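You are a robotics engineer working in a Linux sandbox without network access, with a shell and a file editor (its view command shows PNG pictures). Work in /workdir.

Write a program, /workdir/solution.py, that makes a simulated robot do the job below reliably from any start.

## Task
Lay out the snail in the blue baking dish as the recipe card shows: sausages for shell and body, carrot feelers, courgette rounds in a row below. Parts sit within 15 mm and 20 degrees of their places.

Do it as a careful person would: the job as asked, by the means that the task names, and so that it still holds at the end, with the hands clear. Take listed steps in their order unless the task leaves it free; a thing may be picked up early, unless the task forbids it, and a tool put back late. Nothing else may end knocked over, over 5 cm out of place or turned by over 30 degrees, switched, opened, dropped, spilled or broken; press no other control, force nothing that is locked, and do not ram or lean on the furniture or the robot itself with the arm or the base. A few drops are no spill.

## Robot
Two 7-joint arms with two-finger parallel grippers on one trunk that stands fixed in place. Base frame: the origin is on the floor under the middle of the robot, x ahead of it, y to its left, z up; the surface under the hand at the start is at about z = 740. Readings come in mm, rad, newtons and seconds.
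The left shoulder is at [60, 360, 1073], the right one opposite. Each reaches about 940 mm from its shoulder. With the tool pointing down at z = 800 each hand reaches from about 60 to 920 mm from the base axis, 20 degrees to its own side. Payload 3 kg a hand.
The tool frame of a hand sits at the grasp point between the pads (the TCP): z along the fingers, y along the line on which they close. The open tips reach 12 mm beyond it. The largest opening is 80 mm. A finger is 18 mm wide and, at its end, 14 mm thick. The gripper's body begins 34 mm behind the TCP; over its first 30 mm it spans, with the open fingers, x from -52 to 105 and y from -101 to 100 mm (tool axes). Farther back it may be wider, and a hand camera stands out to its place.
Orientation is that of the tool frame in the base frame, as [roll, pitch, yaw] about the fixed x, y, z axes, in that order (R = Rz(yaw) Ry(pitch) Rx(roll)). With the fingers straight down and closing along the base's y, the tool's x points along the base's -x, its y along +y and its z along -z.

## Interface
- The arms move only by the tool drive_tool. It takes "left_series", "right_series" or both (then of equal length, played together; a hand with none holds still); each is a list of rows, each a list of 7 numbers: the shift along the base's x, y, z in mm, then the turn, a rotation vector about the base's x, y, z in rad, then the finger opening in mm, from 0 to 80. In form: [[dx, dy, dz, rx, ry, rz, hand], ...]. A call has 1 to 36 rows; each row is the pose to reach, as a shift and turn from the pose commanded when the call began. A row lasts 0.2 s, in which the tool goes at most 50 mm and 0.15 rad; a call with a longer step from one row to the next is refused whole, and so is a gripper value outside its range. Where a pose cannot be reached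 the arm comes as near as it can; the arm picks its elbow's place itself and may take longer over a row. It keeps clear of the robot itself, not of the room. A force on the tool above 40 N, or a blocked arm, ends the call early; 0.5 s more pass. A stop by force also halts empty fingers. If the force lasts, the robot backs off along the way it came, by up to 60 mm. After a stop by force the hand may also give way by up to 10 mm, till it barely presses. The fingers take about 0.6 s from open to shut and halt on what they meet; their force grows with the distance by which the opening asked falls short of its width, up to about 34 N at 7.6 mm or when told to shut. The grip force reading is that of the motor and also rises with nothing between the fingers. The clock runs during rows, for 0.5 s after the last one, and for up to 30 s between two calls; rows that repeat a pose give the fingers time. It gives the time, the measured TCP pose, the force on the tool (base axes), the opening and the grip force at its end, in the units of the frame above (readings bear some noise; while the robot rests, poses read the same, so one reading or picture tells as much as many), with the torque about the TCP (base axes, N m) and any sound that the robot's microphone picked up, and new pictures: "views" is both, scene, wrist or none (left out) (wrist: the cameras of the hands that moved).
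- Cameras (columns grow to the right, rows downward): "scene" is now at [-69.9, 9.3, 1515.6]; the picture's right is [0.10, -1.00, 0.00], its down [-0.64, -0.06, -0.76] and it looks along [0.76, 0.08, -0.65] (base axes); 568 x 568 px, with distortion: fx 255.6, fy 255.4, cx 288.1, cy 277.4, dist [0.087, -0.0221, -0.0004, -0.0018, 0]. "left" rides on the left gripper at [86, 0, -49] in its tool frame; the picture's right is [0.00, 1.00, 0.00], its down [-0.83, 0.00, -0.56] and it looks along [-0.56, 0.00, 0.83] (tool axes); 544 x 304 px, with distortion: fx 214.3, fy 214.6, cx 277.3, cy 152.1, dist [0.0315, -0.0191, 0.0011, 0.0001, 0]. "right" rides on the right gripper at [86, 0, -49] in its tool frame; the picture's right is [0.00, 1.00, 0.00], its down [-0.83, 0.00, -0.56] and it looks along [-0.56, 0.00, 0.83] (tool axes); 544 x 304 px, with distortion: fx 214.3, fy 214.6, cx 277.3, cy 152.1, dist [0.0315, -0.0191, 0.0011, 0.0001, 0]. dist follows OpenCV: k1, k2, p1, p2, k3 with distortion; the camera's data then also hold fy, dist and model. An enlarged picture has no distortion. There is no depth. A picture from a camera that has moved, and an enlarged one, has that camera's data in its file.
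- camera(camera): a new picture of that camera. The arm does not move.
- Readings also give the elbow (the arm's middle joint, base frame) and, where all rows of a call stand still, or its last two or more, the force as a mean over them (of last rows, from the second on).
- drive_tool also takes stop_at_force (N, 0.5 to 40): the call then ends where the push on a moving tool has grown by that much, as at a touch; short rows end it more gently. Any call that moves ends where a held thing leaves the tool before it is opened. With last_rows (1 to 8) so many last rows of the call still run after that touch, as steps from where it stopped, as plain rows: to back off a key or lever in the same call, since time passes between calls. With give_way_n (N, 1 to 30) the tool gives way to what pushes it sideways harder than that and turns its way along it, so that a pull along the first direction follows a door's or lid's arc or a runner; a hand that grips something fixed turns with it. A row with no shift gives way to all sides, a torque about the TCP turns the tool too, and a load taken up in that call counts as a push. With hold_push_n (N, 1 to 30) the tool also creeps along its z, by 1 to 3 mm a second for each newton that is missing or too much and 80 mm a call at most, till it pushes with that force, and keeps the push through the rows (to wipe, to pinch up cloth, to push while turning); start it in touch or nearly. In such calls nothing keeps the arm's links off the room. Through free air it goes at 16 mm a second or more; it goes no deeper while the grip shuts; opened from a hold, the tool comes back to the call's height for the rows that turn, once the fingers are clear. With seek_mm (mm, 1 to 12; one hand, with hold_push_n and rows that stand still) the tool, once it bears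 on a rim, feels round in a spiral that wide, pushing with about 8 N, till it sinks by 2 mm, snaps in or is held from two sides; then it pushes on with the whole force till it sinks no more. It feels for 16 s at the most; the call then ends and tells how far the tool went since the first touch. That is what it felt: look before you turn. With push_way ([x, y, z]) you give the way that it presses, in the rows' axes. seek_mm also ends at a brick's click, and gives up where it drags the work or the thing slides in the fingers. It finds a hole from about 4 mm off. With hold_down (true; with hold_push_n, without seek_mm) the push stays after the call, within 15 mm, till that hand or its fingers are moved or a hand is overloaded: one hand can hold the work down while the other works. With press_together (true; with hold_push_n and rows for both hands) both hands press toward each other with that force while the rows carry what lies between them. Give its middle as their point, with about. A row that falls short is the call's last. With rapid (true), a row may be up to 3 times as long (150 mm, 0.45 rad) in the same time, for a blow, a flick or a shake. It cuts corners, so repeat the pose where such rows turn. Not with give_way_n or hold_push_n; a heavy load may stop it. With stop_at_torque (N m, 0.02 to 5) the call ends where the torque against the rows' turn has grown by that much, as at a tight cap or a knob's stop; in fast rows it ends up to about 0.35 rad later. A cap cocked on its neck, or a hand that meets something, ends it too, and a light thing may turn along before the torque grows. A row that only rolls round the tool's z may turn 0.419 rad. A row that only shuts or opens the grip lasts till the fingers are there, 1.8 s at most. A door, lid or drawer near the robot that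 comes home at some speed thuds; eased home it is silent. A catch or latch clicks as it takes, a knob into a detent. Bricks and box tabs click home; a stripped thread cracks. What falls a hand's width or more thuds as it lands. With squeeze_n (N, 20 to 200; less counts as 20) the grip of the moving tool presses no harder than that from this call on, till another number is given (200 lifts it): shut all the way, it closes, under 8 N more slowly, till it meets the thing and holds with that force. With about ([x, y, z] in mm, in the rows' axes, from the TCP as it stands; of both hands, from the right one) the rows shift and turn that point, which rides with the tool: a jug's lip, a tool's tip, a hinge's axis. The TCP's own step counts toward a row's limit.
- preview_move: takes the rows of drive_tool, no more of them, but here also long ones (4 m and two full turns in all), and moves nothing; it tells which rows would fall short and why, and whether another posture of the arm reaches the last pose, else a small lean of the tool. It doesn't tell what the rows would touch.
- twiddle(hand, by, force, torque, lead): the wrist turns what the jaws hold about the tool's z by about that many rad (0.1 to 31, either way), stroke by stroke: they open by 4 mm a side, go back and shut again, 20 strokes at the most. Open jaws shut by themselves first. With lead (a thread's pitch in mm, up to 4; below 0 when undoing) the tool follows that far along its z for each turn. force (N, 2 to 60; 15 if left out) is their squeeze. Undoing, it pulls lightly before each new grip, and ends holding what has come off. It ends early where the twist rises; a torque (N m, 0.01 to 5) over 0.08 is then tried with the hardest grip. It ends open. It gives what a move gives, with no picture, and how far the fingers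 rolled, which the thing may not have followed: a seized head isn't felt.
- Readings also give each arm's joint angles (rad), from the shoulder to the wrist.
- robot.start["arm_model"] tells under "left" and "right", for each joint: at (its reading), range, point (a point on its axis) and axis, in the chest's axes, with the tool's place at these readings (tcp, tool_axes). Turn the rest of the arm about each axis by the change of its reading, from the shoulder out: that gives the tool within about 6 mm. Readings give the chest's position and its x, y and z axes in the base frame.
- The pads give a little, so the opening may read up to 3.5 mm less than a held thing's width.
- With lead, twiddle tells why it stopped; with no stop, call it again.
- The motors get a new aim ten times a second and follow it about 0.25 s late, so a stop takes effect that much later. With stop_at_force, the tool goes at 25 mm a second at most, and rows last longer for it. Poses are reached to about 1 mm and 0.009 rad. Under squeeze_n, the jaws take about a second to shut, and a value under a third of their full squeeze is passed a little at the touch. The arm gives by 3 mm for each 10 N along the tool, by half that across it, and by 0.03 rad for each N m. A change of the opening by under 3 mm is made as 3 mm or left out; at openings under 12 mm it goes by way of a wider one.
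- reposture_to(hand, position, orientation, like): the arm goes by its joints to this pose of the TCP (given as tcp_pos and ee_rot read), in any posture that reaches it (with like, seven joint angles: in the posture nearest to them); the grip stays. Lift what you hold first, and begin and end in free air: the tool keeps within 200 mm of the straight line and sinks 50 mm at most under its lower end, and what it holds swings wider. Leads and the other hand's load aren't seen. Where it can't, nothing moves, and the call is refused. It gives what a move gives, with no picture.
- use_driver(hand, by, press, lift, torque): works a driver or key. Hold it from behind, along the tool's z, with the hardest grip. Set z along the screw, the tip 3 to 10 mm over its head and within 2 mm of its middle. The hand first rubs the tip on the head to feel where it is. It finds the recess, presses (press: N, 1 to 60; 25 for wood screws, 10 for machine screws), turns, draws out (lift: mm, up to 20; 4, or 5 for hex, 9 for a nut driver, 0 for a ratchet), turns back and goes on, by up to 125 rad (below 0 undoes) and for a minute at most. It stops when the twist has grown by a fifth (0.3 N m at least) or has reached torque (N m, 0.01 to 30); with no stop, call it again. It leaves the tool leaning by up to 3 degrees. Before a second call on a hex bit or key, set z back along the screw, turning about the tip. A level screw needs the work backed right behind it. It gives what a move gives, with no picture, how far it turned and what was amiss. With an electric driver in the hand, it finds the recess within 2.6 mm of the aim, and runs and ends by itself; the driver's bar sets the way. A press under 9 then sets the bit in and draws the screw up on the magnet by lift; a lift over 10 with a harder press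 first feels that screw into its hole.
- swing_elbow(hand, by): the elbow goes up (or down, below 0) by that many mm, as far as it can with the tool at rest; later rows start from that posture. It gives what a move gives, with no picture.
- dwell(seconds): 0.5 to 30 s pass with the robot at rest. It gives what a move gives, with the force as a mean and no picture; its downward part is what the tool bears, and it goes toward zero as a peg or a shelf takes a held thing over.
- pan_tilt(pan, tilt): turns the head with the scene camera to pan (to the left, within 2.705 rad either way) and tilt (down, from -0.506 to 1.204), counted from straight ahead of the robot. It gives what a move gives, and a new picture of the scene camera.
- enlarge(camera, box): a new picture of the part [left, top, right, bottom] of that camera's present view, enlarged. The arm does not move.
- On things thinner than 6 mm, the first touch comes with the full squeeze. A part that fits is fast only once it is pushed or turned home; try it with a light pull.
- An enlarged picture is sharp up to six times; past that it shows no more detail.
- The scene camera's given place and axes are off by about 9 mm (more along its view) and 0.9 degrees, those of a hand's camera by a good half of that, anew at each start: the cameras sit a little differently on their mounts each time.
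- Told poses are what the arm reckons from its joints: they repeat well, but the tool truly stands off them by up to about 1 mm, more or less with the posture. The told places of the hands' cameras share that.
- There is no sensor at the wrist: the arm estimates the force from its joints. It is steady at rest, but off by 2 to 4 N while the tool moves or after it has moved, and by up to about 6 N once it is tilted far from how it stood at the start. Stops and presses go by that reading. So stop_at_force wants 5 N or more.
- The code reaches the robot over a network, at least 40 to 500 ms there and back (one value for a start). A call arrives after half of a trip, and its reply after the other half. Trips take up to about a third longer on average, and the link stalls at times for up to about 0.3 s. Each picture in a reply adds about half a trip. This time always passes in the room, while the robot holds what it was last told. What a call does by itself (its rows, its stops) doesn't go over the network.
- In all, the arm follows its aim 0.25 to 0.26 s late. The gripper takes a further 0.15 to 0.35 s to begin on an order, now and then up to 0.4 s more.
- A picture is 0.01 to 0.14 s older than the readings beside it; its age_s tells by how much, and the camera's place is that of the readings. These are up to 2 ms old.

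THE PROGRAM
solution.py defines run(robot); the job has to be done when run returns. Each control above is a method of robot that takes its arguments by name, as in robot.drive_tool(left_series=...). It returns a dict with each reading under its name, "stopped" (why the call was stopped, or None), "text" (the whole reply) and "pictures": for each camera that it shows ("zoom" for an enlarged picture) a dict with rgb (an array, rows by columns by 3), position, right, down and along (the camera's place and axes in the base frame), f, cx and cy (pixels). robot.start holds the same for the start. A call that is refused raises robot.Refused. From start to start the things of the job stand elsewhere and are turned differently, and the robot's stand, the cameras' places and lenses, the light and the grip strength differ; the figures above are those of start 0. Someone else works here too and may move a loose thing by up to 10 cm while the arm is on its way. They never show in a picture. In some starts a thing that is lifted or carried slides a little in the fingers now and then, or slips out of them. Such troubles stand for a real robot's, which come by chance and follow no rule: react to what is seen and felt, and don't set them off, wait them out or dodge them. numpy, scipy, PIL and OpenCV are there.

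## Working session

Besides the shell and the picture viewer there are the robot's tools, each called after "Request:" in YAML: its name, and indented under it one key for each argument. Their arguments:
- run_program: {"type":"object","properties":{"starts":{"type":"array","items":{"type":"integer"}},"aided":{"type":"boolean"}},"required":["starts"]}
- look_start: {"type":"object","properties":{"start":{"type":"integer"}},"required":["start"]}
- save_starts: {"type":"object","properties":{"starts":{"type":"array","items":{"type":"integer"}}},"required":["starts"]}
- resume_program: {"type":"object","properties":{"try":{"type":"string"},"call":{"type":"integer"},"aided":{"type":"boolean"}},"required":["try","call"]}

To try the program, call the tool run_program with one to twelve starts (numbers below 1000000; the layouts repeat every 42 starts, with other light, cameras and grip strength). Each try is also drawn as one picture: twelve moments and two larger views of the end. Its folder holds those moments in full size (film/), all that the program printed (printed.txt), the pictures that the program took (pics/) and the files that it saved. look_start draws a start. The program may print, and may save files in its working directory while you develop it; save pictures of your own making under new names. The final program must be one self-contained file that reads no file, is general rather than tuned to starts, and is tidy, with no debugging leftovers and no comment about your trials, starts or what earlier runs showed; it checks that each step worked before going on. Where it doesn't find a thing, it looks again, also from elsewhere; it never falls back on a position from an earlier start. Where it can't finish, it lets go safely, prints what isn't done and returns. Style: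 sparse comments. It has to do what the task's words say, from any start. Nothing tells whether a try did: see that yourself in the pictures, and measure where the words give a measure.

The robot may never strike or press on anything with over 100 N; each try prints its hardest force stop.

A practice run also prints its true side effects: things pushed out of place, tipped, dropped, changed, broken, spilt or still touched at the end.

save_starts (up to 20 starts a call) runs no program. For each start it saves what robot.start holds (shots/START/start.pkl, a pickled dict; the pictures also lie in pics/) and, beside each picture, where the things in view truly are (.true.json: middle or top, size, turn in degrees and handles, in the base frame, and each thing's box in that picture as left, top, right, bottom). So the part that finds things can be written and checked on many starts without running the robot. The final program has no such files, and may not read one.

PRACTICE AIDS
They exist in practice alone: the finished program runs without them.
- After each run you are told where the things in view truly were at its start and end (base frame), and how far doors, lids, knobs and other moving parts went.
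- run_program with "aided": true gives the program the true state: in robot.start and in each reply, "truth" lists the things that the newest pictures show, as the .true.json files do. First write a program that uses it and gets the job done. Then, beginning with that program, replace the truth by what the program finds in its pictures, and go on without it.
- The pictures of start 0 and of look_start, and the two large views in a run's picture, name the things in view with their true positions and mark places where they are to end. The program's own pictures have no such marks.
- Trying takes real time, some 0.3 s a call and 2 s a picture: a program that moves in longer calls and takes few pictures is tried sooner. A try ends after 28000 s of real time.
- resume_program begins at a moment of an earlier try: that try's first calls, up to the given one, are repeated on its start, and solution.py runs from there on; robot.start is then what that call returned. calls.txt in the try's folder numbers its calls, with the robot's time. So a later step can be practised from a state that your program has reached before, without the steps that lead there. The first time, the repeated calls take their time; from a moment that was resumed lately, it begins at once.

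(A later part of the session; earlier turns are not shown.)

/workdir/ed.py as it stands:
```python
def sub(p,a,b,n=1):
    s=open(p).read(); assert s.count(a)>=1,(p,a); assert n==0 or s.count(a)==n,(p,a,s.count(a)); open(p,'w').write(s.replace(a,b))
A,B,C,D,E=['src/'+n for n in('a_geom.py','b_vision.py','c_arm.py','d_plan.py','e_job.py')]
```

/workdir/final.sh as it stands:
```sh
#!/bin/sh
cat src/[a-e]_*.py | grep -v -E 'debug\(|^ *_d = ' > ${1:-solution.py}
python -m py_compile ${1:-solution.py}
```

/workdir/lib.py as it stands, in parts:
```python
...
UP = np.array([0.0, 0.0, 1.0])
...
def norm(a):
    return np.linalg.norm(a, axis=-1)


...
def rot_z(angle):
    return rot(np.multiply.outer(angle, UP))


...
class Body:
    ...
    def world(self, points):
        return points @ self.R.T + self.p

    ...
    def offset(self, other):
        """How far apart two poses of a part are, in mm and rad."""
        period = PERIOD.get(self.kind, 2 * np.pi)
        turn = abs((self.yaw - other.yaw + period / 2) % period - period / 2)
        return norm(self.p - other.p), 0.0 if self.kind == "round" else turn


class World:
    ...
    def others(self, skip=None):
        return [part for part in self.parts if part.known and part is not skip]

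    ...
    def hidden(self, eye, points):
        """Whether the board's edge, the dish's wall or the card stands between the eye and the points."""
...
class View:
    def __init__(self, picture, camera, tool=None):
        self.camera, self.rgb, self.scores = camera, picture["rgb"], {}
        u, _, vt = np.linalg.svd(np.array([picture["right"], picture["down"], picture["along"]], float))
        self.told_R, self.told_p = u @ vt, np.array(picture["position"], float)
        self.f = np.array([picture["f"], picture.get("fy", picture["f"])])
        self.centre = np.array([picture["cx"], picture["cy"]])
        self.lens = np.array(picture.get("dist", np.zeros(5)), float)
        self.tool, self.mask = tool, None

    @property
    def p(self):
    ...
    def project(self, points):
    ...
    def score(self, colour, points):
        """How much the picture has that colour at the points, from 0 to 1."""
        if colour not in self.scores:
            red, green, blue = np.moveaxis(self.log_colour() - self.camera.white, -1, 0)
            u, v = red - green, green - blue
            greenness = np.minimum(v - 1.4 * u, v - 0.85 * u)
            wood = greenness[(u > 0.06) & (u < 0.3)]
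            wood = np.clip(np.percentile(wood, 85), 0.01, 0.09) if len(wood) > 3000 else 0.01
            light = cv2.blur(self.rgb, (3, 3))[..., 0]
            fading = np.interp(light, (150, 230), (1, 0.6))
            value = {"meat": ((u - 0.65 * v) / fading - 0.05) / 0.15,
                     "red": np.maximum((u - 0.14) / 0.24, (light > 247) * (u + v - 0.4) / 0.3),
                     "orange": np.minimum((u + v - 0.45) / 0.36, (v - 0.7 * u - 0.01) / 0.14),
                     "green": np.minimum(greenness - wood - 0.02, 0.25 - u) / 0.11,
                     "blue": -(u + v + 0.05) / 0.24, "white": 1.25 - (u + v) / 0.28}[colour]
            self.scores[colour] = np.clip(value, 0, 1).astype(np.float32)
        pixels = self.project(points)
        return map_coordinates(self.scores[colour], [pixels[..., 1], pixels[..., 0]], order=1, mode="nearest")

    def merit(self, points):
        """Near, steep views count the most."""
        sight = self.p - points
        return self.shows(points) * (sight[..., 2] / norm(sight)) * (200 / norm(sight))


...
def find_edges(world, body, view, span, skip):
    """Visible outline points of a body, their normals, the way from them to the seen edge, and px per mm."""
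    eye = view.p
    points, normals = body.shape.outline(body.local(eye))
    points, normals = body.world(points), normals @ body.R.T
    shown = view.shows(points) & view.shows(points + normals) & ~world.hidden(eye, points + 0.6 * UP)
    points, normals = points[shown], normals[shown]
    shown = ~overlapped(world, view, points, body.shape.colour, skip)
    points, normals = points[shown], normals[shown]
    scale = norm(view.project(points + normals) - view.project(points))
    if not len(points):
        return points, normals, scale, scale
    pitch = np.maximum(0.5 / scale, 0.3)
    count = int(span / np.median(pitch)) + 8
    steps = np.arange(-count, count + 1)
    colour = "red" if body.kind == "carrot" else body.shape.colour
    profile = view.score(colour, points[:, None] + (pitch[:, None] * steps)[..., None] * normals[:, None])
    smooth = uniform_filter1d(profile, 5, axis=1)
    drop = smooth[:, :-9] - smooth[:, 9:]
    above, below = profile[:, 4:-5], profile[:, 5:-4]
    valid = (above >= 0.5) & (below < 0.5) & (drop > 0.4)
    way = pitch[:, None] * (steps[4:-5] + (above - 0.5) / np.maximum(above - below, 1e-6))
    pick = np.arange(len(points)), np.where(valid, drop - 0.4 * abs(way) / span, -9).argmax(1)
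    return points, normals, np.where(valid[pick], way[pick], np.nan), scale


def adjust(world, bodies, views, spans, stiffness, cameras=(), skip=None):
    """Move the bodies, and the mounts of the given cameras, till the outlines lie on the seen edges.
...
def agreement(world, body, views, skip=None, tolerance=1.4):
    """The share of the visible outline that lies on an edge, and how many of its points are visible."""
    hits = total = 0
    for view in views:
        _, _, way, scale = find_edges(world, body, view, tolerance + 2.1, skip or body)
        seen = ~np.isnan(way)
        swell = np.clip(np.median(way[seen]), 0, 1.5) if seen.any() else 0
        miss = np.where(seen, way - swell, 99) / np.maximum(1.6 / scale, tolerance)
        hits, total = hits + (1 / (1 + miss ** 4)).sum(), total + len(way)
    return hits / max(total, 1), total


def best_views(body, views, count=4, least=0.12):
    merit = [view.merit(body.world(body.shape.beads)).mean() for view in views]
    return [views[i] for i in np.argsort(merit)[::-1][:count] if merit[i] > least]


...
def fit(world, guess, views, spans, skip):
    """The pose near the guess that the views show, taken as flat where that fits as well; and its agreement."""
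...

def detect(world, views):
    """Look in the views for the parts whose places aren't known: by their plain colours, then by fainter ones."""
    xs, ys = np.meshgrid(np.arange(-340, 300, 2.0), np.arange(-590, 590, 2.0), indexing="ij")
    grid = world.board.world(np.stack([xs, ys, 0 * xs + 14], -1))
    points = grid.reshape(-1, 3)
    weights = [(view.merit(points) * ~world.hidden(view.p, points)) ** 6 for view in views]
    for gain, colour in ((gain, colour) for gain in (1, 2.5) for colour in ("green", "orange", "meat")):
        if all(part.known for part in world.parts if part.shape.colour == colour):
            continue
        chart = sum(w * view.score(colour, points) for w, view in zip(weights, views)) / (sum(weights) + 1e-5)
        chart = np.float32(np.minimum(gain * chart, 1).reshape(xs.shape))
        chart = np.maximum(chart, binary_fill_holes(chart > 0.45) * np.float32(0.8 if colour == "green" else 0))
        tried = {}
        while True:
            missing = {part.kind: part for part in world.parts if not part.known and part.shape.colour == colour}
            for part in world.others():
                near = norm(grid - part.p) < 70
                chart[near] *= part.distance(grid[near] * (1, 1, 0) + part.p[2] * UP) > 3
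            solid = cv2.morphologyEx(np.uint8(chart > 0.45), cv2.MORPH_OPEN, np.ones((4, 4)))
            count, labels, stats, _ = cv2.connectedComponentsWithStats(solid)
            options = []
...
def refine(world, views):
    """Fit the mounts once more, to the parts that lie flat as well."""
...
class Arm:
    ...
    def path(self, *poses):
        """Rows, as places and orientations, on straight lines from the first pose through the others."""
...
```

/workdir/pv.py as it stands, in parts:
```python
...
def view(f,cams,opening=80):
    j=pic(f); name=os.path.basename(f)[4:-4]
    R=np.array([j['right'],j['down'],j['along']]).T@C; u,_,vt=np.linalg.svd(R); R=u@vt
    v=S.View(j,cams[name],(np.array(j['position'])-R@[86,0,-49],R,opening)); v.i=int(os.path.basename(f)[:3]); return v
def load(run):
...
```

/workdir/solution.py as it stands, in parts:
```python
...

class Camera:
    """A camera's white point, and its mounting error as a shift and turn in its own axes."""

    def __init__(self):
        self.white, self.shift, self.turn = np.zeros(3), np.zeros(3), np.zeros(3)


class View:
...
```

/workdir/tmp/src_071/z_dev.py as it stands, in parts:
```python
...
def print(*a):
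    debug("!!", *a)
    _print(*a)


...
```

View /workdir/tmp/a.png

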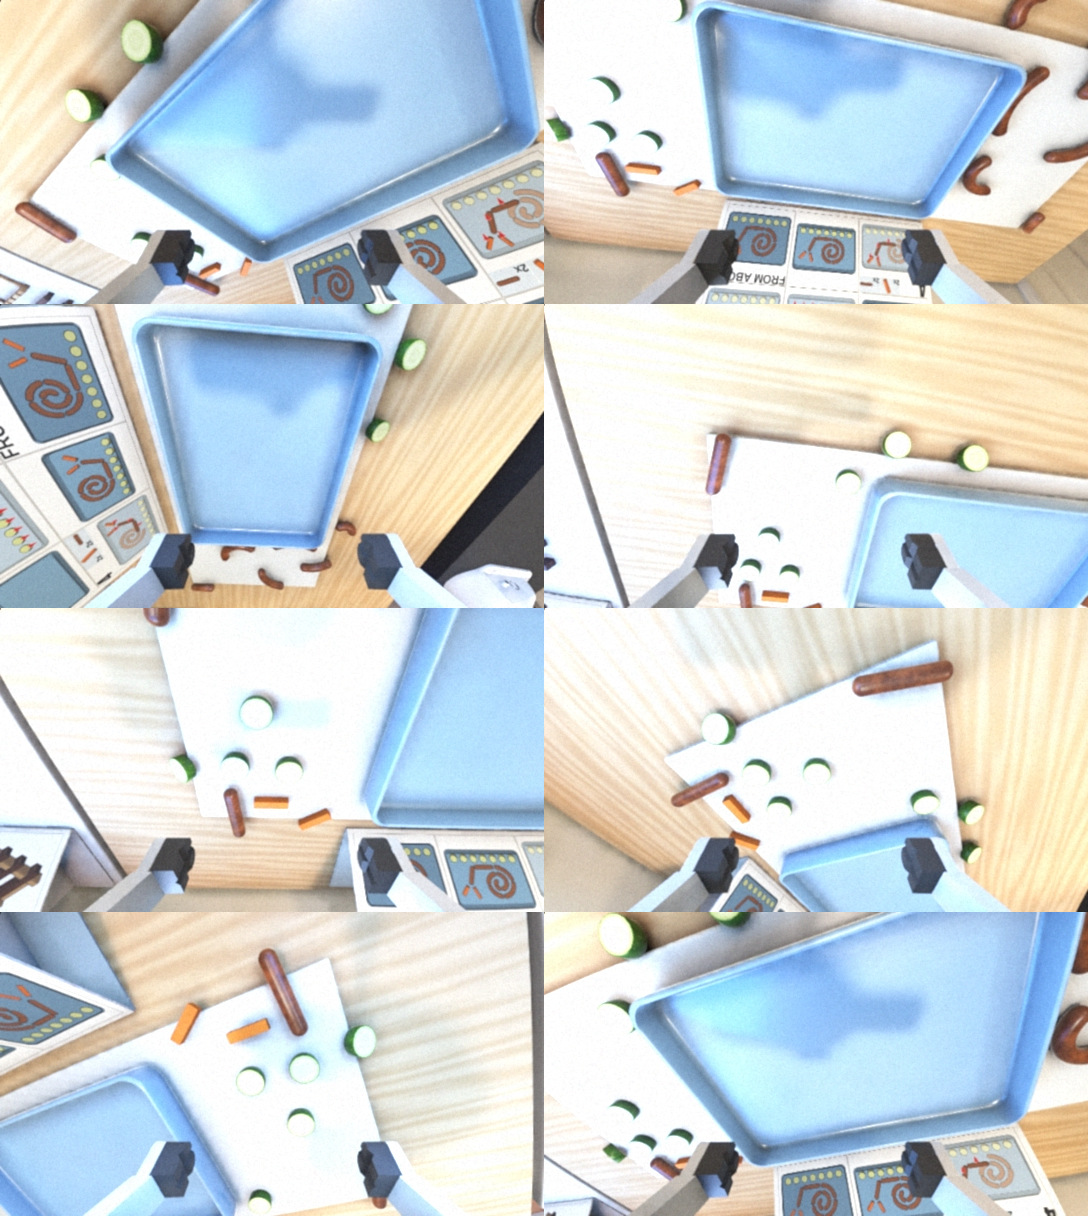

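```bash
cd /workdir && export OMP_NUM_THREADS=1 && ls -ld --time-style=full-iso runs/075_start37[5-7]/ | awk '{print $7,$9}'; cat pv.py; cat > t_376.py <<'E'
import pv,numpy as np,solution as S,cv2,time
np.set_printoptions(suppress=True,precision=1,linewidth=200)
pv.S=S
w,views,cams,wr=pv.load('075_start376')
t=time.time(); S.detect(w,views); print(time.time()-t)
for p in w.others():
    if p.kind in('round','carrot'): print(p.kind,p.p,round(p.tilt,2),S.agreement(w,p,p.views))
for xy in [(741,-330),(664,-369),(736,-398)]:
    b=S.Body('round',(*xy,759)); vs=S.best_views(b,views)
    f,q=S.fit(w,b,vs,(12,9,6,4,3,2),b)
    print(xy,f.p,round(f.tilt,2),q,[np.round(S.agreement(w,b,[v]),2).tolist() for v in vs])
xs, ys = np.meshgrid(np.arange(-340, 300, 2.0), np.arange(-590, 0, 2.0), indexing="ij")
grid = w.board.world(np.stack([xs, ys, 0 * xs + 14], -1)); points=grid.reshape(-1,3)
weights = [(v.merit(points) * ~w.hidden(v.p, points)) ** 6 for v in views]
chart=(sum(k*v.score('green',points) for k,v in zip(weights,views))/(sum(weights)+1e-5)).reshape(xs.shape)
a=cv2.resize(np.uint8(255*chart[::-1,::-1]),None,fx=2,fy=2)
v=views[-1]; v2=views[-3]
def crop(v):
    c=v.project(np.array([720,-370,759.])).astype(int); s=np.s_[max(c[1]-53,0):c[1]+53,max(c[0]-70,0):c[0]+70]
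    return np.hstack([cv2.resize(v.rgb[s][...,::-1],(420,320),interpolation=0),cv2.resize(cv2.cvtColor(np.uint8(255*v.scores['green'][s]),8),(420,320),interpolation=0)])
cv2.imwrite('tmp/a.png',np.hstack([cv2.cvtColor(a,8),np.vstack([crop(v),crop(v2)])]))
print({k:c.white for k,c in cams.items()} if isinstance(cams,dict) else '')
E
python t_376.py
```

```text
08:42:33.271240283 runs/075_start375/
09:02:56.027284973 runs/075_start376/
08:43:23.047242102 runs/075_start377/
"""Survey views from a run's saved pictures (works for final builds)."""
import glob,json,os,numpy as np,solution as S
from PIL import Image
np.set_printoptions(suppress=True,precision=2,linewidth=200)
C=np.array([[0,1,0],[-.829,0,-.559],[-.559,0,.829]])
def pic(f):
    j=json.load(open(f[:-3]+'json')); j['rgb']=np.array(Image.open(f).convert('RGB')); return j
def view(f,cams,opening=80):
    j=pic(f); name=os.path.basename(f)[4:-4]
    R=np.array([j['right'],j['down'],j['along']]).T@C; u,_,vt=np.linalg.svd(R); R=u@vt
    v=S.View(j,cams[name],(np.array(j['position'])-R@[86,0,-49],R,opening)); v.i=int(os.path.basename(f)[:3]); return v
def load(run):
    fs=[f for f in sorted(glob.glob(f'runs/{run}/pics/*.png')) if not os.path.basename(f).startswith('000')]
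    cams={'left':S.Camera(),'right':S.Camera()}
    place=S.spot_dish(S.View(pic([f for f in fs if 'scene' in f][0]),S.Camera()))
    wr=[f for f in fs if 'scene' not in f]
    views=[view(f,cams) for f in wr[:14]]
    w=S.World(*place); S.calibrate(w,views)
    return w,views,cams,wr
15.402262449264526
round [ 483.5 -204.4  754.8] 0.33 (np.float64(0.7130426732216353), 128)
round [ 745.2 -466.8  757.1] 0.55 (np.float64(0.6644833998469798), 129)
round [487.9 -97.8 755.7] 0.52 (np.float64(0.8887575724342489), 136)
carrot [ 833.3 -284.8  759.4] 0.51 (np.float64(0.7739913999327849), 138)
(741, -330) [ 742.2 -329.2  759. ] 0.0 0.3952910479527193 [[0.61, 34.0], [0.46, 34.0], [0.27, 34.0], [0.2, 34.0]]
(664, -369) [ 665.3 -368.2  759. ] 0.0 0.41213935427724396 [[0.4, 34.0], [0.32, 34.0], [0.55, 34.0], [0.25, 34.0]]
(736, -398) [ 737.  -397.4  759. ] 0.0 0.41102817201542735 [[0.82, 34.0], [0.34, 34.0], [0.25, 34.0], [0.27, 32.0]]
{'left': array([ 0.,  0., -0.], dtype=float32), 'right': array([-0.,  0., -0.], dtype=float32)}
```

View /workdir/tmp/a.png

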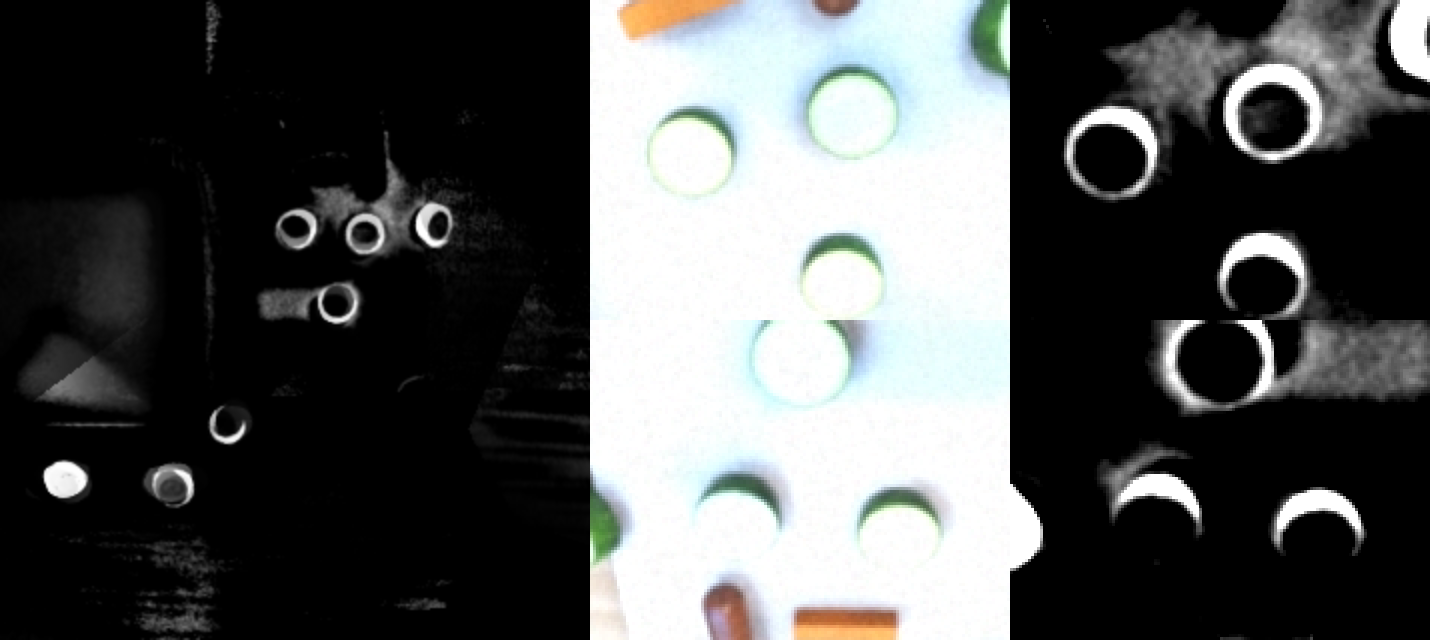

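```bash
cd /workdir && export OMP_NUM_THREADS=1 && cp -r src tmp/src_075 && PYTHONPATH=. python - <<'E'
from ed import *
sub(B,"""    def merit(self, points):""","""    def glare(self, points):
        \"\"\"Whether the picture is blown out to white at the points.\"\"\"
        pixels = np.int32(np.clip(self.project(points) + 0.5, 0, np.array(self.rgb.shape[1::-1]) - 1))
        return self.rgb[pixels[..., 1], pixels[..., 0]].min(-1) > 240

    def merit(self, points):""")
sub(B,"""    return points, normals, np.where(valid[pick], way[pick], np.nan), scale
""","""    shown = valid[pick] | (colour != "green") | (points[:, 2] < body.p[2])
    shown |= ~view.glare(points + 0.3 * (body.p + body.shape.half_height * UP - points))  # a round's pale top
    return points[shown], normals[shown], np.where(valid[pick], way[pick], np.nan)[shown], scale[shown]
""")
sub(B,"""            light = cv2.blur(self.rgb, (3, 3))[..., 0]
""","""            light, _, blue_light = np.moveaxis(cv2.blur(self.rgb, (3, 3)), -1, 0)
""")
sub(B,"""np.minimum(greenness - wood - 0.02, 0.25 - u) / 0.11,""","""(blue_light < 247) * np.minimum(greenness - wood - 0.02, 0.25 - u) / 0.11,""")
E
./final.sh cand.py && cat > t_376b.py <<'E'
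import pv,numpy as np,cand as S,cv2,time
pv.S=S
w,views,cams,wr=pv.load('075_start376')
t=time.time(); S.detect(w,views); S.refine(w,views); print(time.time()-t,len(w.others()))
for p in w.others():
    if p.kind in('round','carrot','straight'): print(p.kind,p.p,round(p.tilt,2),np.round(S.agreement(w,p,p.views),2))
ims=[]
for x,y,a in [(833,-286,125),(800,-352,-90)]:
    b=S.Body('carrot',(x,y,758.5),S.rot_z(np.radians(a))); vs=S.best_views(b,views)
    f,q=S.fit(w,b,vs,(12,9,6,4,3,2),b)
    print(x,y,f.p,round(f.tilt,2),q,[np.round(S.agreement(w,b,[v]),2).tolist() for v in vs])
for v in vs[:3]:
    c=v.project(np.array([810,-330,759.])).astype(int); v.score('orange',b.p[None])
    g=lambda im: cv2.resize(cv2.getRectSubPix(im,(120,80),(float(c[0]),float(c[1]))),(420,280),interpolation=0)
    ims.append(np.hstack([g(v.rgb[...,::-1].copy())]+[cv2.cvtColor(g(np.uint8(255*v.scores[k])),8) for k in('red','orange')]))
cv2.imwrite('tmp/a.png',np.vstack(ims))
E
python t_376b.py
```

```text
17.020021200180054 14
round [ 483.37 -203.85  753.38] 0.36 [  0.9 109. ]
round [ 741.46 -329.31  759.  ] 0.0 [ 0.88 79.  ]
round [ 736.69 -397.68  759.  ] 0.0 [ 0.85 82.  ]
round [ 744.96 -466.78  755.9 ] 0.31 [ 0.74 81.  ]
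round [488.04 -97.15 754.44] 0.53 [  0.95 136.  ]
straight [ 822.37 -403.39  761.  ] 0.0 [  0.98 176.  ]
straight [ 540.92 -441.23  761.  ] 0.0 [  0.99 132.  ]
carrot [ 833.41 -285.2   758.4 ] 0.53 [  0.79 130.  ]
833 -286 [ 835.35 -284.    758.5 ] 0.0 0.16992896979319896 [[0.0, 0.0], [0.53, 1.0], [0.0, 0.0], [0.0, 1.0]]
800 -352 [ 799.3  -350.71  758.5 ] 0.0 0.4321379442925566 [[0.5, 38.0], [0.45, 38.0], [0.46, 38.0], [0.35, 38.0]]
```

View /workdir/tmp/a.png

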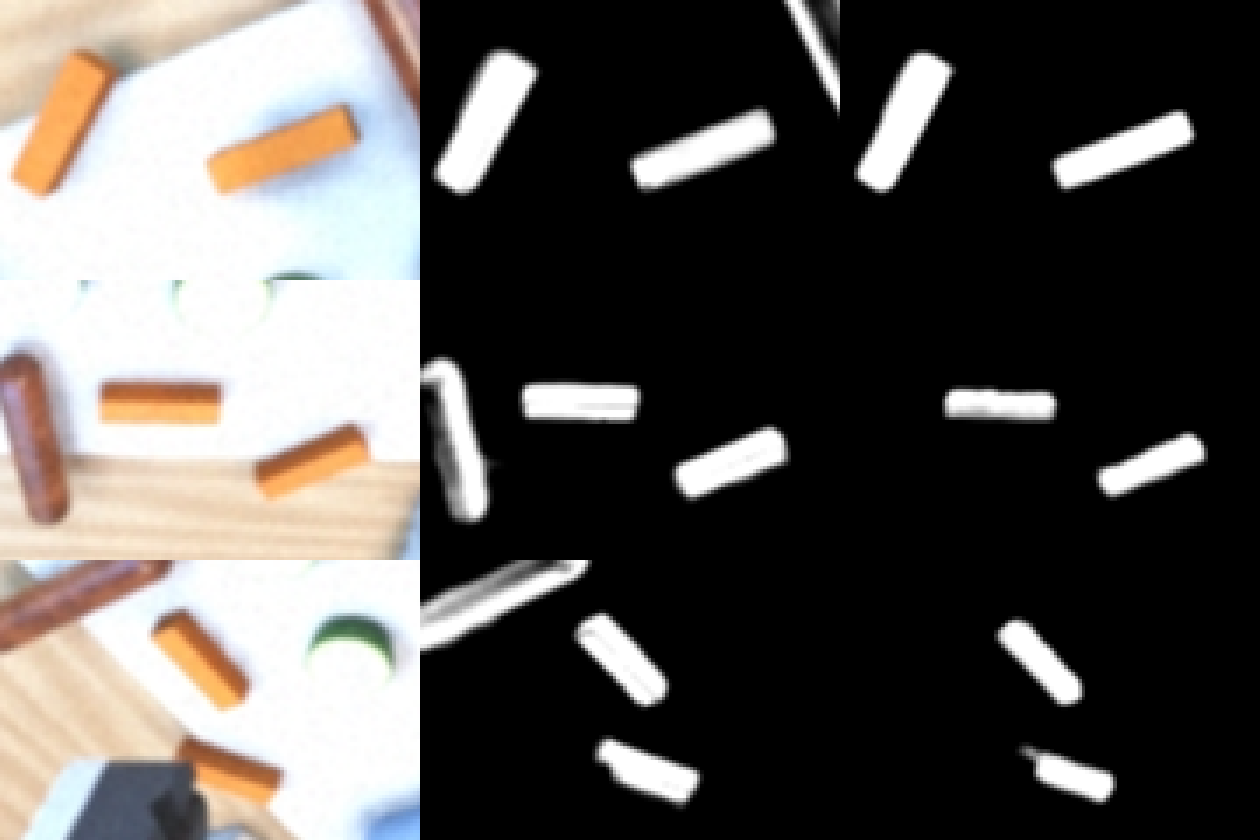

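```bash
cd /workdir && export OMP_NUM_THREADS=1 && cat > t_376c.py <<'E'
import pv,numpy as np,cand as S,cv2,time
pv.S=S
w,views,cams,wr=pv.load('075_start376')
print([np.round(np.r_[c.shift,np.degrees(c.turn)],1) for c in cams.values()])
for k,x,y,z,a in [('carrot',833,-286,758.5,125),('carrot',800,-352,758.5,-90),('round',664,-369,759,0),('round',741,-330,759,0),('straight',822,-405,761,5)]:
    b=S.Body(k,(x,y,z),S.rot_z(np.radians(a))); vs=S.best_views(b,views)
    S.adjust(w,[b],vs,(6,4,3),S.sliding)
    print(k,b.p,S.agreement(w,b,vs))
    for v in vs:
        p,n,way,sc=S.find_edges(w,b,v,4,b); g=v.glare(p+2*n/sc[:,None])
        print('   px/mm',sc.mean().round(2),'n',len(way),'nan',np.isnan(way).sum(),'glare',g.sum(),'px way in glare',np.nanmedian((way*sc)[g]).round(2) if g.any() else None,'else',np.nanmedian((way*sc)[~g]).round(2) if (~g).any() else None, 'std',np.nanstd(way*sc).round(2))
xs, ys = np.meshgrid(np.arange(-340, 300, 2.0), np.arange(-590, 0, 2.0), indexing="ij")
grid = w.board.world(np.stack([xs, ys, 0 * xs + 14], -1)); points=grid.reshape(-1,3)
weights = [(v.merit(points) * ~w.hidden(v.p, points)) ** 6 for v in views]
chart=(sum(k*v.score('green',points) for k,v in zip(weights,views))/(sum(weights)+1e-5)).reshape(xs.shape)
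cv2.imwrite('tmp/a.png',cv2.resize(np.uint8(255*np.hstack([chart[::-1,::-1],2.5*chart[::-1,::-1]>0.45])),None,fx=2,fy=2))
E
python t_376c.py 2>/dev/null
```

```text
[array([ 0.8,  2.5,  6.2, -0.1, -0.1, -0.6]), array([ 0.5, -1.5, -5.5,  0.4,  0. , -0.3])]
carrot [ 833.19 -284.47  758.5 ] (np.float64(0.6692257660704879), 142)
   px/mm 0.93 n 38 nan 2 glare 12 px way in glare -1.15 else -0.95 std 0.87
   px/mm 0.68 n 38 nan 3 glare 16 px way in glare -1.45 else -0.71 std 0.54
   px/mm 0.57 n 38 nan 4 glare 14 px way in glare -1.72 else -0.77 std 0.58
   px/mm 0.53 n 28 nan 3 glare 1 px way in glare -1.08 else -1.11 std 0.28
carrot [ 799.6  -350.44  758.5 ] (np.float64(0.4326483355347804), 152)
   px/mm 0.88 n 38 nan 5 glare 10 px way in glare -1.57 else -1.43 std 0.67
   px/mm 0.71 n 38 nan 7 glare 32 px way in glare -1.57 else -1.5 std 0.43
   px/mm 0.73 n 38 nan 3 glare 24 px way in glare -1.51 else -1.64 std 0.59
   px/mm 0.64 n 38 nan 4 glare 29 px way in glare -2.1 else -2.02 std 0.55
round [ 665.03 -368.73  759.  ] (np.float64(0.7744231794618516), 84)
   px/mm 0.95 n 25 nan 0 glare 1 px way in glare 0.19 else 0.57 std 0.84
   px/mm 0.77 n 17 nan 0 glare 12 px way in glare -1.61 else 0.09 std 0.77
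   px/mm 0.77 n 25 nan 0 glare 14 px way in glare -1.14 else 0.59 std 1.01
   px/mm 0.64 n 17 nan 3 glare 9 px way in glare -1.38 else -1.03 std 0.23
round [ 741.96 -329.15  759.  ] (np.float64(0.7079000631018061), 80)
   px/mm 0.8 n 28 nan 0 glare 12 px way in glare -0.25 else 0.12 std 1.17
   px/mm 0.78 n 18 nan 0 glare 8 px way in glare -0.44 else -0.17 std 0.66
   px/mm 0.69 n 17 nan 0 glare 8 px way in glare -1.59 else -1.14 std 0.58
   px/mm 0.71 n 17 nan 1 glare 10 px way in glare -1.8 else -1.89 std 0.37
straight [ 822.78 -403.06  761.  ] (np.float64(0.8868632037333396), 176)
   px/mm 0.96 n 44 nan 0 glare 0 px way in glare None else 0.45 std 0.71
   px/mm 0.7 n 44 nan 0 glare 4 px way in glare 1.26 else 0.43 std 0.7
   px/mm 0.76 n 44 nan 0 glare 8 px way in glare 1.0 else -0.34 std 0.73
   px/mm 0.74 n 44 nan 0 glare 8 px way in glare 1.21 else -0.3 std 1.17
```

View /workdir/tmp/a.png

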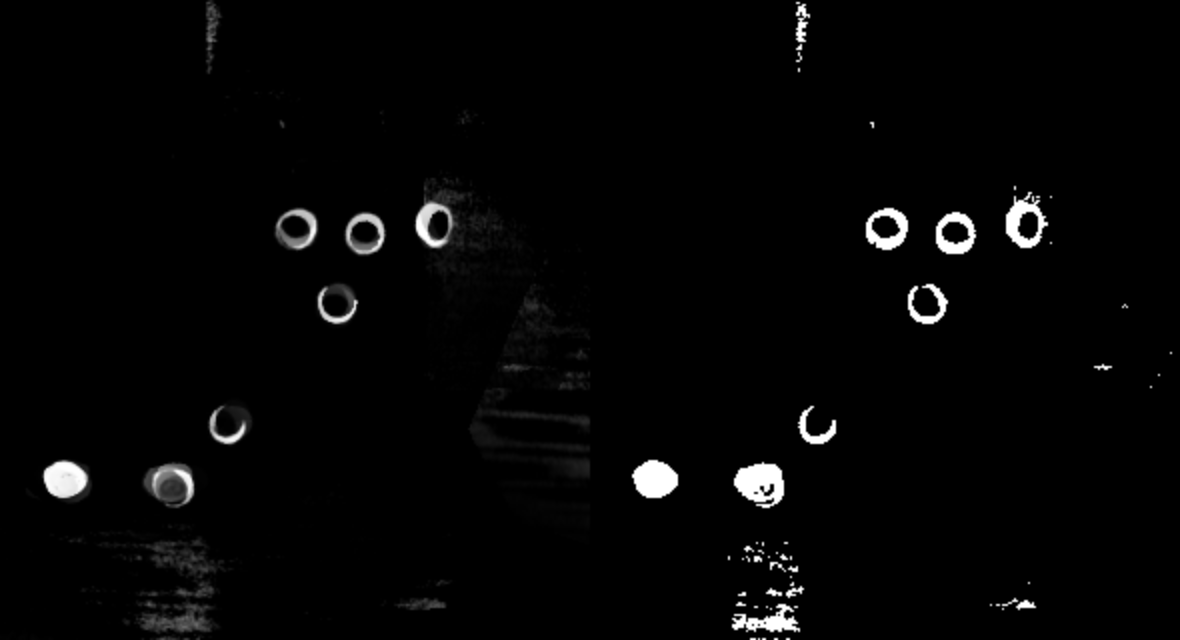

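```bash
cd /workdir && export OMP_NUM_THREADS=1 && PYTHONPATH=. python - <<'E'
from ed import *
sub(B,"""        self.tool, self.mask = tool, None
""","""        self.tool, self.mask = tool, None
        self.glaring = (self.rgb.min(-1) > 240).mean() > 0.05
""")
sub(B,"""        swell = np.clip(np.median(way[seen]), 0, 1.5) if seen.any() else 0
""","""        least = -2.5 if view.glaring and isinstance(body.shape, Slab) else 0  # glare eats into an outline
        swell = np.clip(np.median(way[seen]), least, 1.5) if seen.any() else 0
""")
sub(B,"""        chart = np.maximum(chart, binary_fill_holes(chart > 0.45) * np.float32(0.8 if colour == "green" else 0))
""","""        if colour == "green":
            chart = np.maximum(chart, np.float32(0.8 * filled(chart > 0.45, open_rings=gain > 1)))
""")
sub(B,"""def detect(world, views):""","""def filled(mask, open_rings):
    \"\"\"The mask with its rings filled in: of a round in bright light, only the skin shows green.\"\"\"
    mask = np.uint8(binary_fill_holes(mask))
    for contour in cv2.findContours(mask, cv2.RETR_EXTERNAL, cv2.CHAIN_APPROX_NONE)[0] if open_rings else ():
        hull = cv2.convexHull(contour)
        if 120 < cv2.contourArea(hull) < 450:
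            cv2.fillPoly(mask, [hull], 1)
    return mask


def detect(world, views):""")
E
./final.sh cand.py && cat > t_376d.py <<'E'
import pv,numpy as np,cand as S,cv2,time
pv.S=S
w,views,cams,wr=pv.load('075_start376')
t=time.time(); S.detect(w,views); S.refine(w,views); print(time.time()-t,len(w.others()),[int(v.glaring) for v in views])
for p in w.others():
    if p.kind in('round','carrot','straight'): print(p.kind,p.p,round(p.tilt,2),np.round(S.agreement(w,p,p.views),2))
w.parts=[]
for n0,n1 in ((-20,None),(-45,-20)):
  last=[pv.view(f,cams,30) for f in wr[n0:n1]]
  for k,x,y,z,a in [('carrot',733,-170,764.5,141),('carrot',739,-117,764.5,-162),('round',574,-131,765,0),('round',577,-30,765,0)]:
    b=S.Body(k,(x,y,z),S.rot_z(np.radians(a))); vs=S.best_views(b,last,least=0.3)
    f,q=S.fit(w,b,vs,(6,4,3,2),b)
    print(k,f.p,round(f.tilt,2),round(q,2),[(v.i,int(v.glaring),round(float((v.rgb.min(-1)>240).mean()),2),round(float(np.nanmedian(S.find_edges(w,f,v,4,b)[2])),1),round(float(S.agreement(w,f,[v])[0]),2)) for v in vs])
E
cat > t_reg2.py <<'E'
import pv,glob,numpy as np,cand as S,solution as O,sys,os,time
for run in sys.argv[1:]:
    pv.S=S; w,views,cams,wr=pv.load(run); g=sum(v.glaring for v in views)
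    S.detect(w,views); S.refine(w,views); a=w
    pv.S=O; w,views,cams,wr=pv.load(run); O.detect(w,views); O.refine(w,views); b=w
    diffs=[]
    for p in a.others():
        same=[q for q in b.others() if q.kind==p.kind]
        q=min(same,key=lambda q:np.linalg.norm(q.p-p.p),default=None)
        if q is None or np.linalg.norm(q.p-p.p)>1.5 or p.offset(q)[1]>0.08 or abs(p.tilt-q.tilt)>0.1: diffs.append((p.kind,p.p.round(),round(p.tilt,2),q and (q.p.round(),round(q.tilt,2))))
    print(run,'glaring',g,len(a.others()),len(b.others()),diffs,flush=True)
E
(python - <<'E' > tmp/glare.txt
import glob,cv2,numpy as np,os
for d in sorted(glob.glob('runs/0[4-7]*_start*')):
    fs=[f for f in sorted(glob.glob(d+'/pics/*t.png')) if not os.path.basename(f).startswith('000')][:14]
    if len(fs)<14: continue
    fr=[(cv2.imread(f).min(-1)>240).mean() for f in fs]
    if max(fr)>0.05: print(os.path.basename(d),sum(f>0.05 for f in fr),round(max(fr),2))
E
) & python t_376d.py 2>/dev/null; wait; cat tmp/glare.txt
```

```text
15.37099838256836 17 [0, 0, 0, 0, 0, 0, 0, 1, 1, 1, 1, 1, 1, 1]
round [ 483.63 -203.95  753.39] 0.38 [  0.89 116.  ]
round [ 545.12 -258.89  759.  ] 0.0 [ 0.81 61.  ]
round [ 664.71 -368.5   759.  ] 0.0 [ 0.93 78.  ]
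round [ 741.78 -329.39  759.  ] 0.0 [ 0.94 80.  ]
round [ 744.86 -466.86  755.69] 0.29 [ 0.79 78.  ]
round [ 736.67 -397.77  759.  ] 0.0 [ 0.9 84. ]
round [488.01 -97.08 754.31] 0.53 [  0.96 136.  ]
straight [ 822.32 -403.45  761.  ] 0.0 [  0.98 176.  ]
straight [ 540.97 -441.26  761.  ] 0.0 [  0.99 132.  ]
carrot [ 799.4  -350.81  758.5 ] 0.0 [  0.81 152.  ]
carrot [ 833.11 -285.3   758.5 ] 0.0 [  0.88 142.  ]
carrot [ 732.65 -168.72  764.5 ] 0.0 0.78 [(625, 1, 0.11, -1.6, 0.79), (603, 1, 0.11, -1.4, 0.91), (602, 1, 0.12, -2.2, 0.89), (619, 0, 0.0, -1.2, 0.56)]
carrot [ 737.57 -116.32  764.5 ] 0.0 0.76 [(603, 1, 0.11, -1.6, 0.86), (625, 1, 0.11, -2.2, 0.87), (619, 0, 0.0, -1.4, 0.53), (602, 1, 0.12, -1.2, 0.78)]
round [ 574.5  -131.42  765.  ] 0.0 0.87 [(601, 1, 0.2, -0.3, 0.94), (602, 1, 0.12, 0.5, 0.91), (624, 1, 0.25, 0.5, 0.97), (611, 0, 0.0, -0.7, 0.68)]
round [576.82 -30.43 765.  ] 0.0 0.91 [(619, 0, 0.0, 0.4, 0.84), (611, 0, 0.0, 0.1, 0.99), (623, 1, 0.11, 0.1, 0.95), (601, 1, 0.2, 0.5, 0.85)]
carrot [ 733.3  -169.28  764.5 ] 0.0 0.73 [(600, 0, 0.05, -0.6, 0.66), (598, 1, 0.18, -1.2, 0.89), (599, 0, 0.01, -1.4, 0.51), (592, 1, 0.09, -1.4, 0.91)]
carrot [ 738.07 -116.5   764.5 ] 0.0 0.59 [(598, 1, 0.18, -0.6, 0.78), (600, 0, 0.05, -1.5, 0.34), (599, 0, 0.01, -2.1, 0.42), (592, 1, 0.09, -1.5, 0.82)]
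round [ 574.31 -131.75  765.  ] 0.0 0.86 [(590, 1, 0.16, -0.4, 0.98), (570, 0, 0.0, -0.6, 0.84), (591, 1, 0.14, 0.5, 0.86), (580, 0, 0.0, -0.2, 0.75)]
round [576.71 -30.39 765.  ] 0.0 0.93 [(570, 0, 0.0, 0.4, 0.91), (580, 0, 0.0, 0.1, 0.98), (590, 1, 0.16, 0.7, 0.88), (571, 0, 0.0, -0.5, 0.95)]
040_start145 1 0.06
040_start184 2 0.11
045_start62 1 0.05
045_start73 2 0.07
046_start114 6 0.23
046_start58 4 0.14
048_start146 1 0.06
055_start188 1 0.06
061_start40 3 0.09
062_start121 3 0.14
062_start83 2 0.12
069_start114 6 0.23
071_start337 6 0.37
072_start348 1 0.06
075_start370 5 0.15
075_start376 7 0.41
```

```bash
cd /workdir && export OMP_NUM_THREADS=1 && PYTHONPATH=. python - <<'E'
from ed import *
sub(B,"""        self.glaring = (self.rgb.min(-1) > 240).mean() > 0.05
""","""        camera.glaring |= (self.rgb.min(-1) > WHITE_OUT).mean() > 0.05
""")
sub(B,"""-2.5 if view.glaring and""","""-2.5 if view.camera.glaring and""")
sub(B,""".min(-1) > 240
""",""".min(-1) > WHITE_OUT
""")
sub(B,"""class Camera:
    \"\"\"A camera's white point, and its mounting error as a shift and turn in its own axes.\"\"\"
""","""WHITE_OUT = 240


class Camera:
    \"\"\"A camera's white point, its mounting error as a shift and turn in its own axes, and whether it overexposes.\"\"\"
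""")
sub(B,"""np.zeros(3), np.zeros(3), np.zeros(3)
""","""np.zeros(3), np.zeros(3), np.zeros(3)
        self.glaring = False
""")
E
./final.sh cand.py && sed -i 's/v\.glaring/v.camera.glaring/g' t_376d.py t_reg2.py && diff solution.py cand.py; awk 'length>120' cand.py
(python t_reg2.py 071_start337 075_start370 069_start114 062_start121 075_start373 075_start369 046_start58 2>&1 | grep -v Warn > tmp/r1.txt) &
python t_376d.py 2>/dev/null | tail -9 | cut -c1-170; python t_reg2.py 062_start83 061_start40 075_start385 072_start353 072_start348 040_start184 2>&1 | grep -v Warn; wait; cat tmp/r1.txt
```

```text
371a372,374
> WHITE_OUT = 240
> 
> 
373c376
<     """A camera's white point, and its mounting error as a shift and turn in its own axes."""
---
>     """A camera's white point, its mounting error as a shift and turn in its own axes, and whether it overexposes."""
376a380
>         self.glaring = False
387a392
>         camera.glaring |= (self.rgb.min(-1) > WHITE_OUT).mean() > 0.05
433c438
<             light = cv2.blur(self.rgb, (3, 3))[..., 0]
---
>             light, _, blue_light = np.moveaxis(cv2.blur(self.rgb, (3, 3)), -1, 0)
438c443
<                      "green": np.minimum(greenness - wood - 0.02, 0.25 - u) / 0.11,
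---
>                      "green": (blue_light < 247) * np.minimum(greenness - wood - 0.02, 0.25 - u) / 0.11,
443a449,453
>     def glare(self, points):
>         """Whether the picture is blown out to white at the points."""
>         pixels = np.int32(np.clip(self.project(points) + 0.5, 0, np.array(self.rgb.shape[1::-1]) - 1))
>         return self.rgb[pixels[..., 1], pixels[..., 0]].min(-1) > WHITE_OUT
> 
501c511,513
<     return points, normals, np.where(valid[pick], way[pick], np.nan), scale
---
>     shown = valid[pick] | (colour != "green") | (points[:, 2] < body.p[2])
>     shown |= ~view.glare(points + 0.3 * (body.p + body.shape.half_height * UP - points))  # a round's pale top
>     return points[shown], normals[shown], np.where(valid[pick], way[pick], np.nan)[shown], scale[shown]
561c573,574
<         swell = np.clip(np.median(way[seen]), 0, 1.5) if seen.any() else 0
---
>         least = -2.5 if view.camera.glaring and isinstance(body.shape, Slab) else 0  # glare eats into an outline
>         swell = np.clip(np.median(way[seen]), least, 1.5) if seen.any() else 0
633a647,656
> def filled(mask, open_rings):
>     """The mask with its rings filled in: of a round in bright light, only the skin shows green."""
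>     mask = np.uint8(binary_fill_holes(mask))
>     for contour in cv2.findContours(mask, cv2.RETR_EXTERNAL, cv2.CHAIN_APPROX_NONE)[0] if open_rings else ():
>         hull = cv2.convexHull(contour)
>         if 120 < cv2.contourArea(hull) < 450:
>             cv2.fillPoly(mask, [hull], 1)
>     return mask
> 
> 
645c668,669
<         chart = np.maximum(chart, binary_fill_holes(chart > 0.45) * np.float32(0.8 if colour == "green" else 0))
---
>         if colour == "green":
>             chart = np.maximum(chart, np.float32(0.8 * filled(chart > 0.45, open_rings=gain > 1)))
carrot [ 833.11 -285.3   758.5 ] 0.0 [  0.88 142.  ]
carrot [ 732.65 -168.72  764.5 ] 0.0 0.78 [(625, 1, 0.11, -1.6, 0.79), (603, 1, 0.11, -1.4, 0.91), (602, 1, 0.12, -2.2, 0.89), (619, 0, 0.0, -1.2, 0.56)]
carrot [ 737.57 -116.32  764.5 ] 0.0 0.76 [(603, 1, 0.11, -1.6, 0.86), (625, 1, 0.11, -2.2, 0.87), (619, 0, 0.0, -1.4, 0.53), (602, 1, 0.12, -1.2, 0.78)]
round [ 574.5  -131.42  765.  ] 0.0 0.87 [(601, 1, 0.2, -0.3, 0.94), (602, 1, 0.12, 0.5, 0.91), (624, 1, 0.25, 0.5, 0.97), (611, 0, 0.0, -0.7, 0.68)]
round [576.82 -30.43 765.  ] 0.0 0.91 [(619, 0, 0.0, 0.4, 0.84), (611, 0, 0.0, 0.1, 0.99), (623, 1, 0.11, 0.1, 0.95), (601, 1, 0.2, 0.5, 0.85)]
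carrot [ 733.3  -169.28  764.5 ] 0.0 0.82 [(600, 1, 0.05, -0.6, 0.71), (598, 1, 0.18, -1.2, 0.89), (599, 1, 0.01, -1.4, 0.81), (592, 1, 0.09, -1.4, 0.91)]
carrot [ 738.07 -116.5   764.5 ] 0.0 0.79 [(598, 1, 0.18, -0.6, 0.78), (600, 1, 0.05, -1.5, 0.7), (599, 1, 0.01, -2.1, 0.85), (592, 1, 0.09, -1.5, 0.82)]
round [ 574.31 -131.75  765.  ] 0.0 0.86 [(590, 1, 0.16, -0.4, 0.98), (570, 0, 0.0, -0.6, 0.84), (591, 1, 0.14, 0.5, 0.86), (580, 0, 0.0, -0.2, 0.75)]
round [576.71 -30.39 765.  ] 0.0 0.93 [(570, 0, 0.0, 0.4, 0.91), (580, 0, 0.0, 0.1, 0.98), (590, 1, 0.16, 0.7, 0.88), (571, 0, 0.0, -0.5, 0.95)]
062_start83 glaring 7 17 15 [('round', array([ 755., -368.,  759.]), np.float64(0.0), (array([ 669., -335.,  759.]), np.float64(0.0))), ('carrot', array([ 786., -311.,  758.]), np.float64(0.0), (array([ 850., -301.,  758.]), np.float64(0.0)))]
061_start40 glaring 7 17 17 []
075_start385 glaring 0 17 17 []
072_start353 glaring 0 17 17 []
072_start348 glaring 7 17 17 []
040_start184 glaring 7 17 17 [('carrot', array([ 761., -355.,  758.]), np.float64(0.0), (array([ 762., -355.,  757.]), np.float64(0.03)))]
071_start337 glaring 7 17 14 [('round', array([ 773., -205.,  759.]), np.float64(0.0), (array([ 785., -106.,  759.]), np.float64(0.0))), ('round', array([ 721., -124.,  759.]), np.float64(0.0), (array([ 785., -106.,  759.]), np.float64(0.0))), ('round', array([ 658., -216.,  759.]), np.float64(0.0), (array([ 616., -133.,  759.]), np.float64(0.0)))]
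075_start370 glaring 7 17 16 [('carrot', array([ 793., -362.,  758.]), np.float64(0.0), (array([ 830., -229.,  758.]), np.float64(0.0)))]
069_start114 glaring 14 16 14 [('round', array([ 739., -362.,  759.]), np.float64(0.0), (array([ 862., -312.,  759.]), np.float64(0.0))), ('carrot', array([ 876., -376.,  758.]), np.float64(0.0), (array([ 900., -248.,  745.]), np.float64(0.11))), ('carrot', array([ 899., -249.,  746.]), np.float64(0.0), (array([ 900., -248.,  745.]), np.float64(0.11)))]
062_start121 glaring 7 17 17 []
075_start373 glaring 0 17 17 []
075_start369 glaring 0 17 17 []
046_start58 glaring 7 17 17 []
```

```bash
cd /workdir && ./final.sh && cmp cand.py solution.py && cp solution.py tmp/final_076.py && grep -n -E "debug|open\(|pickle|truth" solution.py; python -c "import solution"
```

```text
(no output)
```

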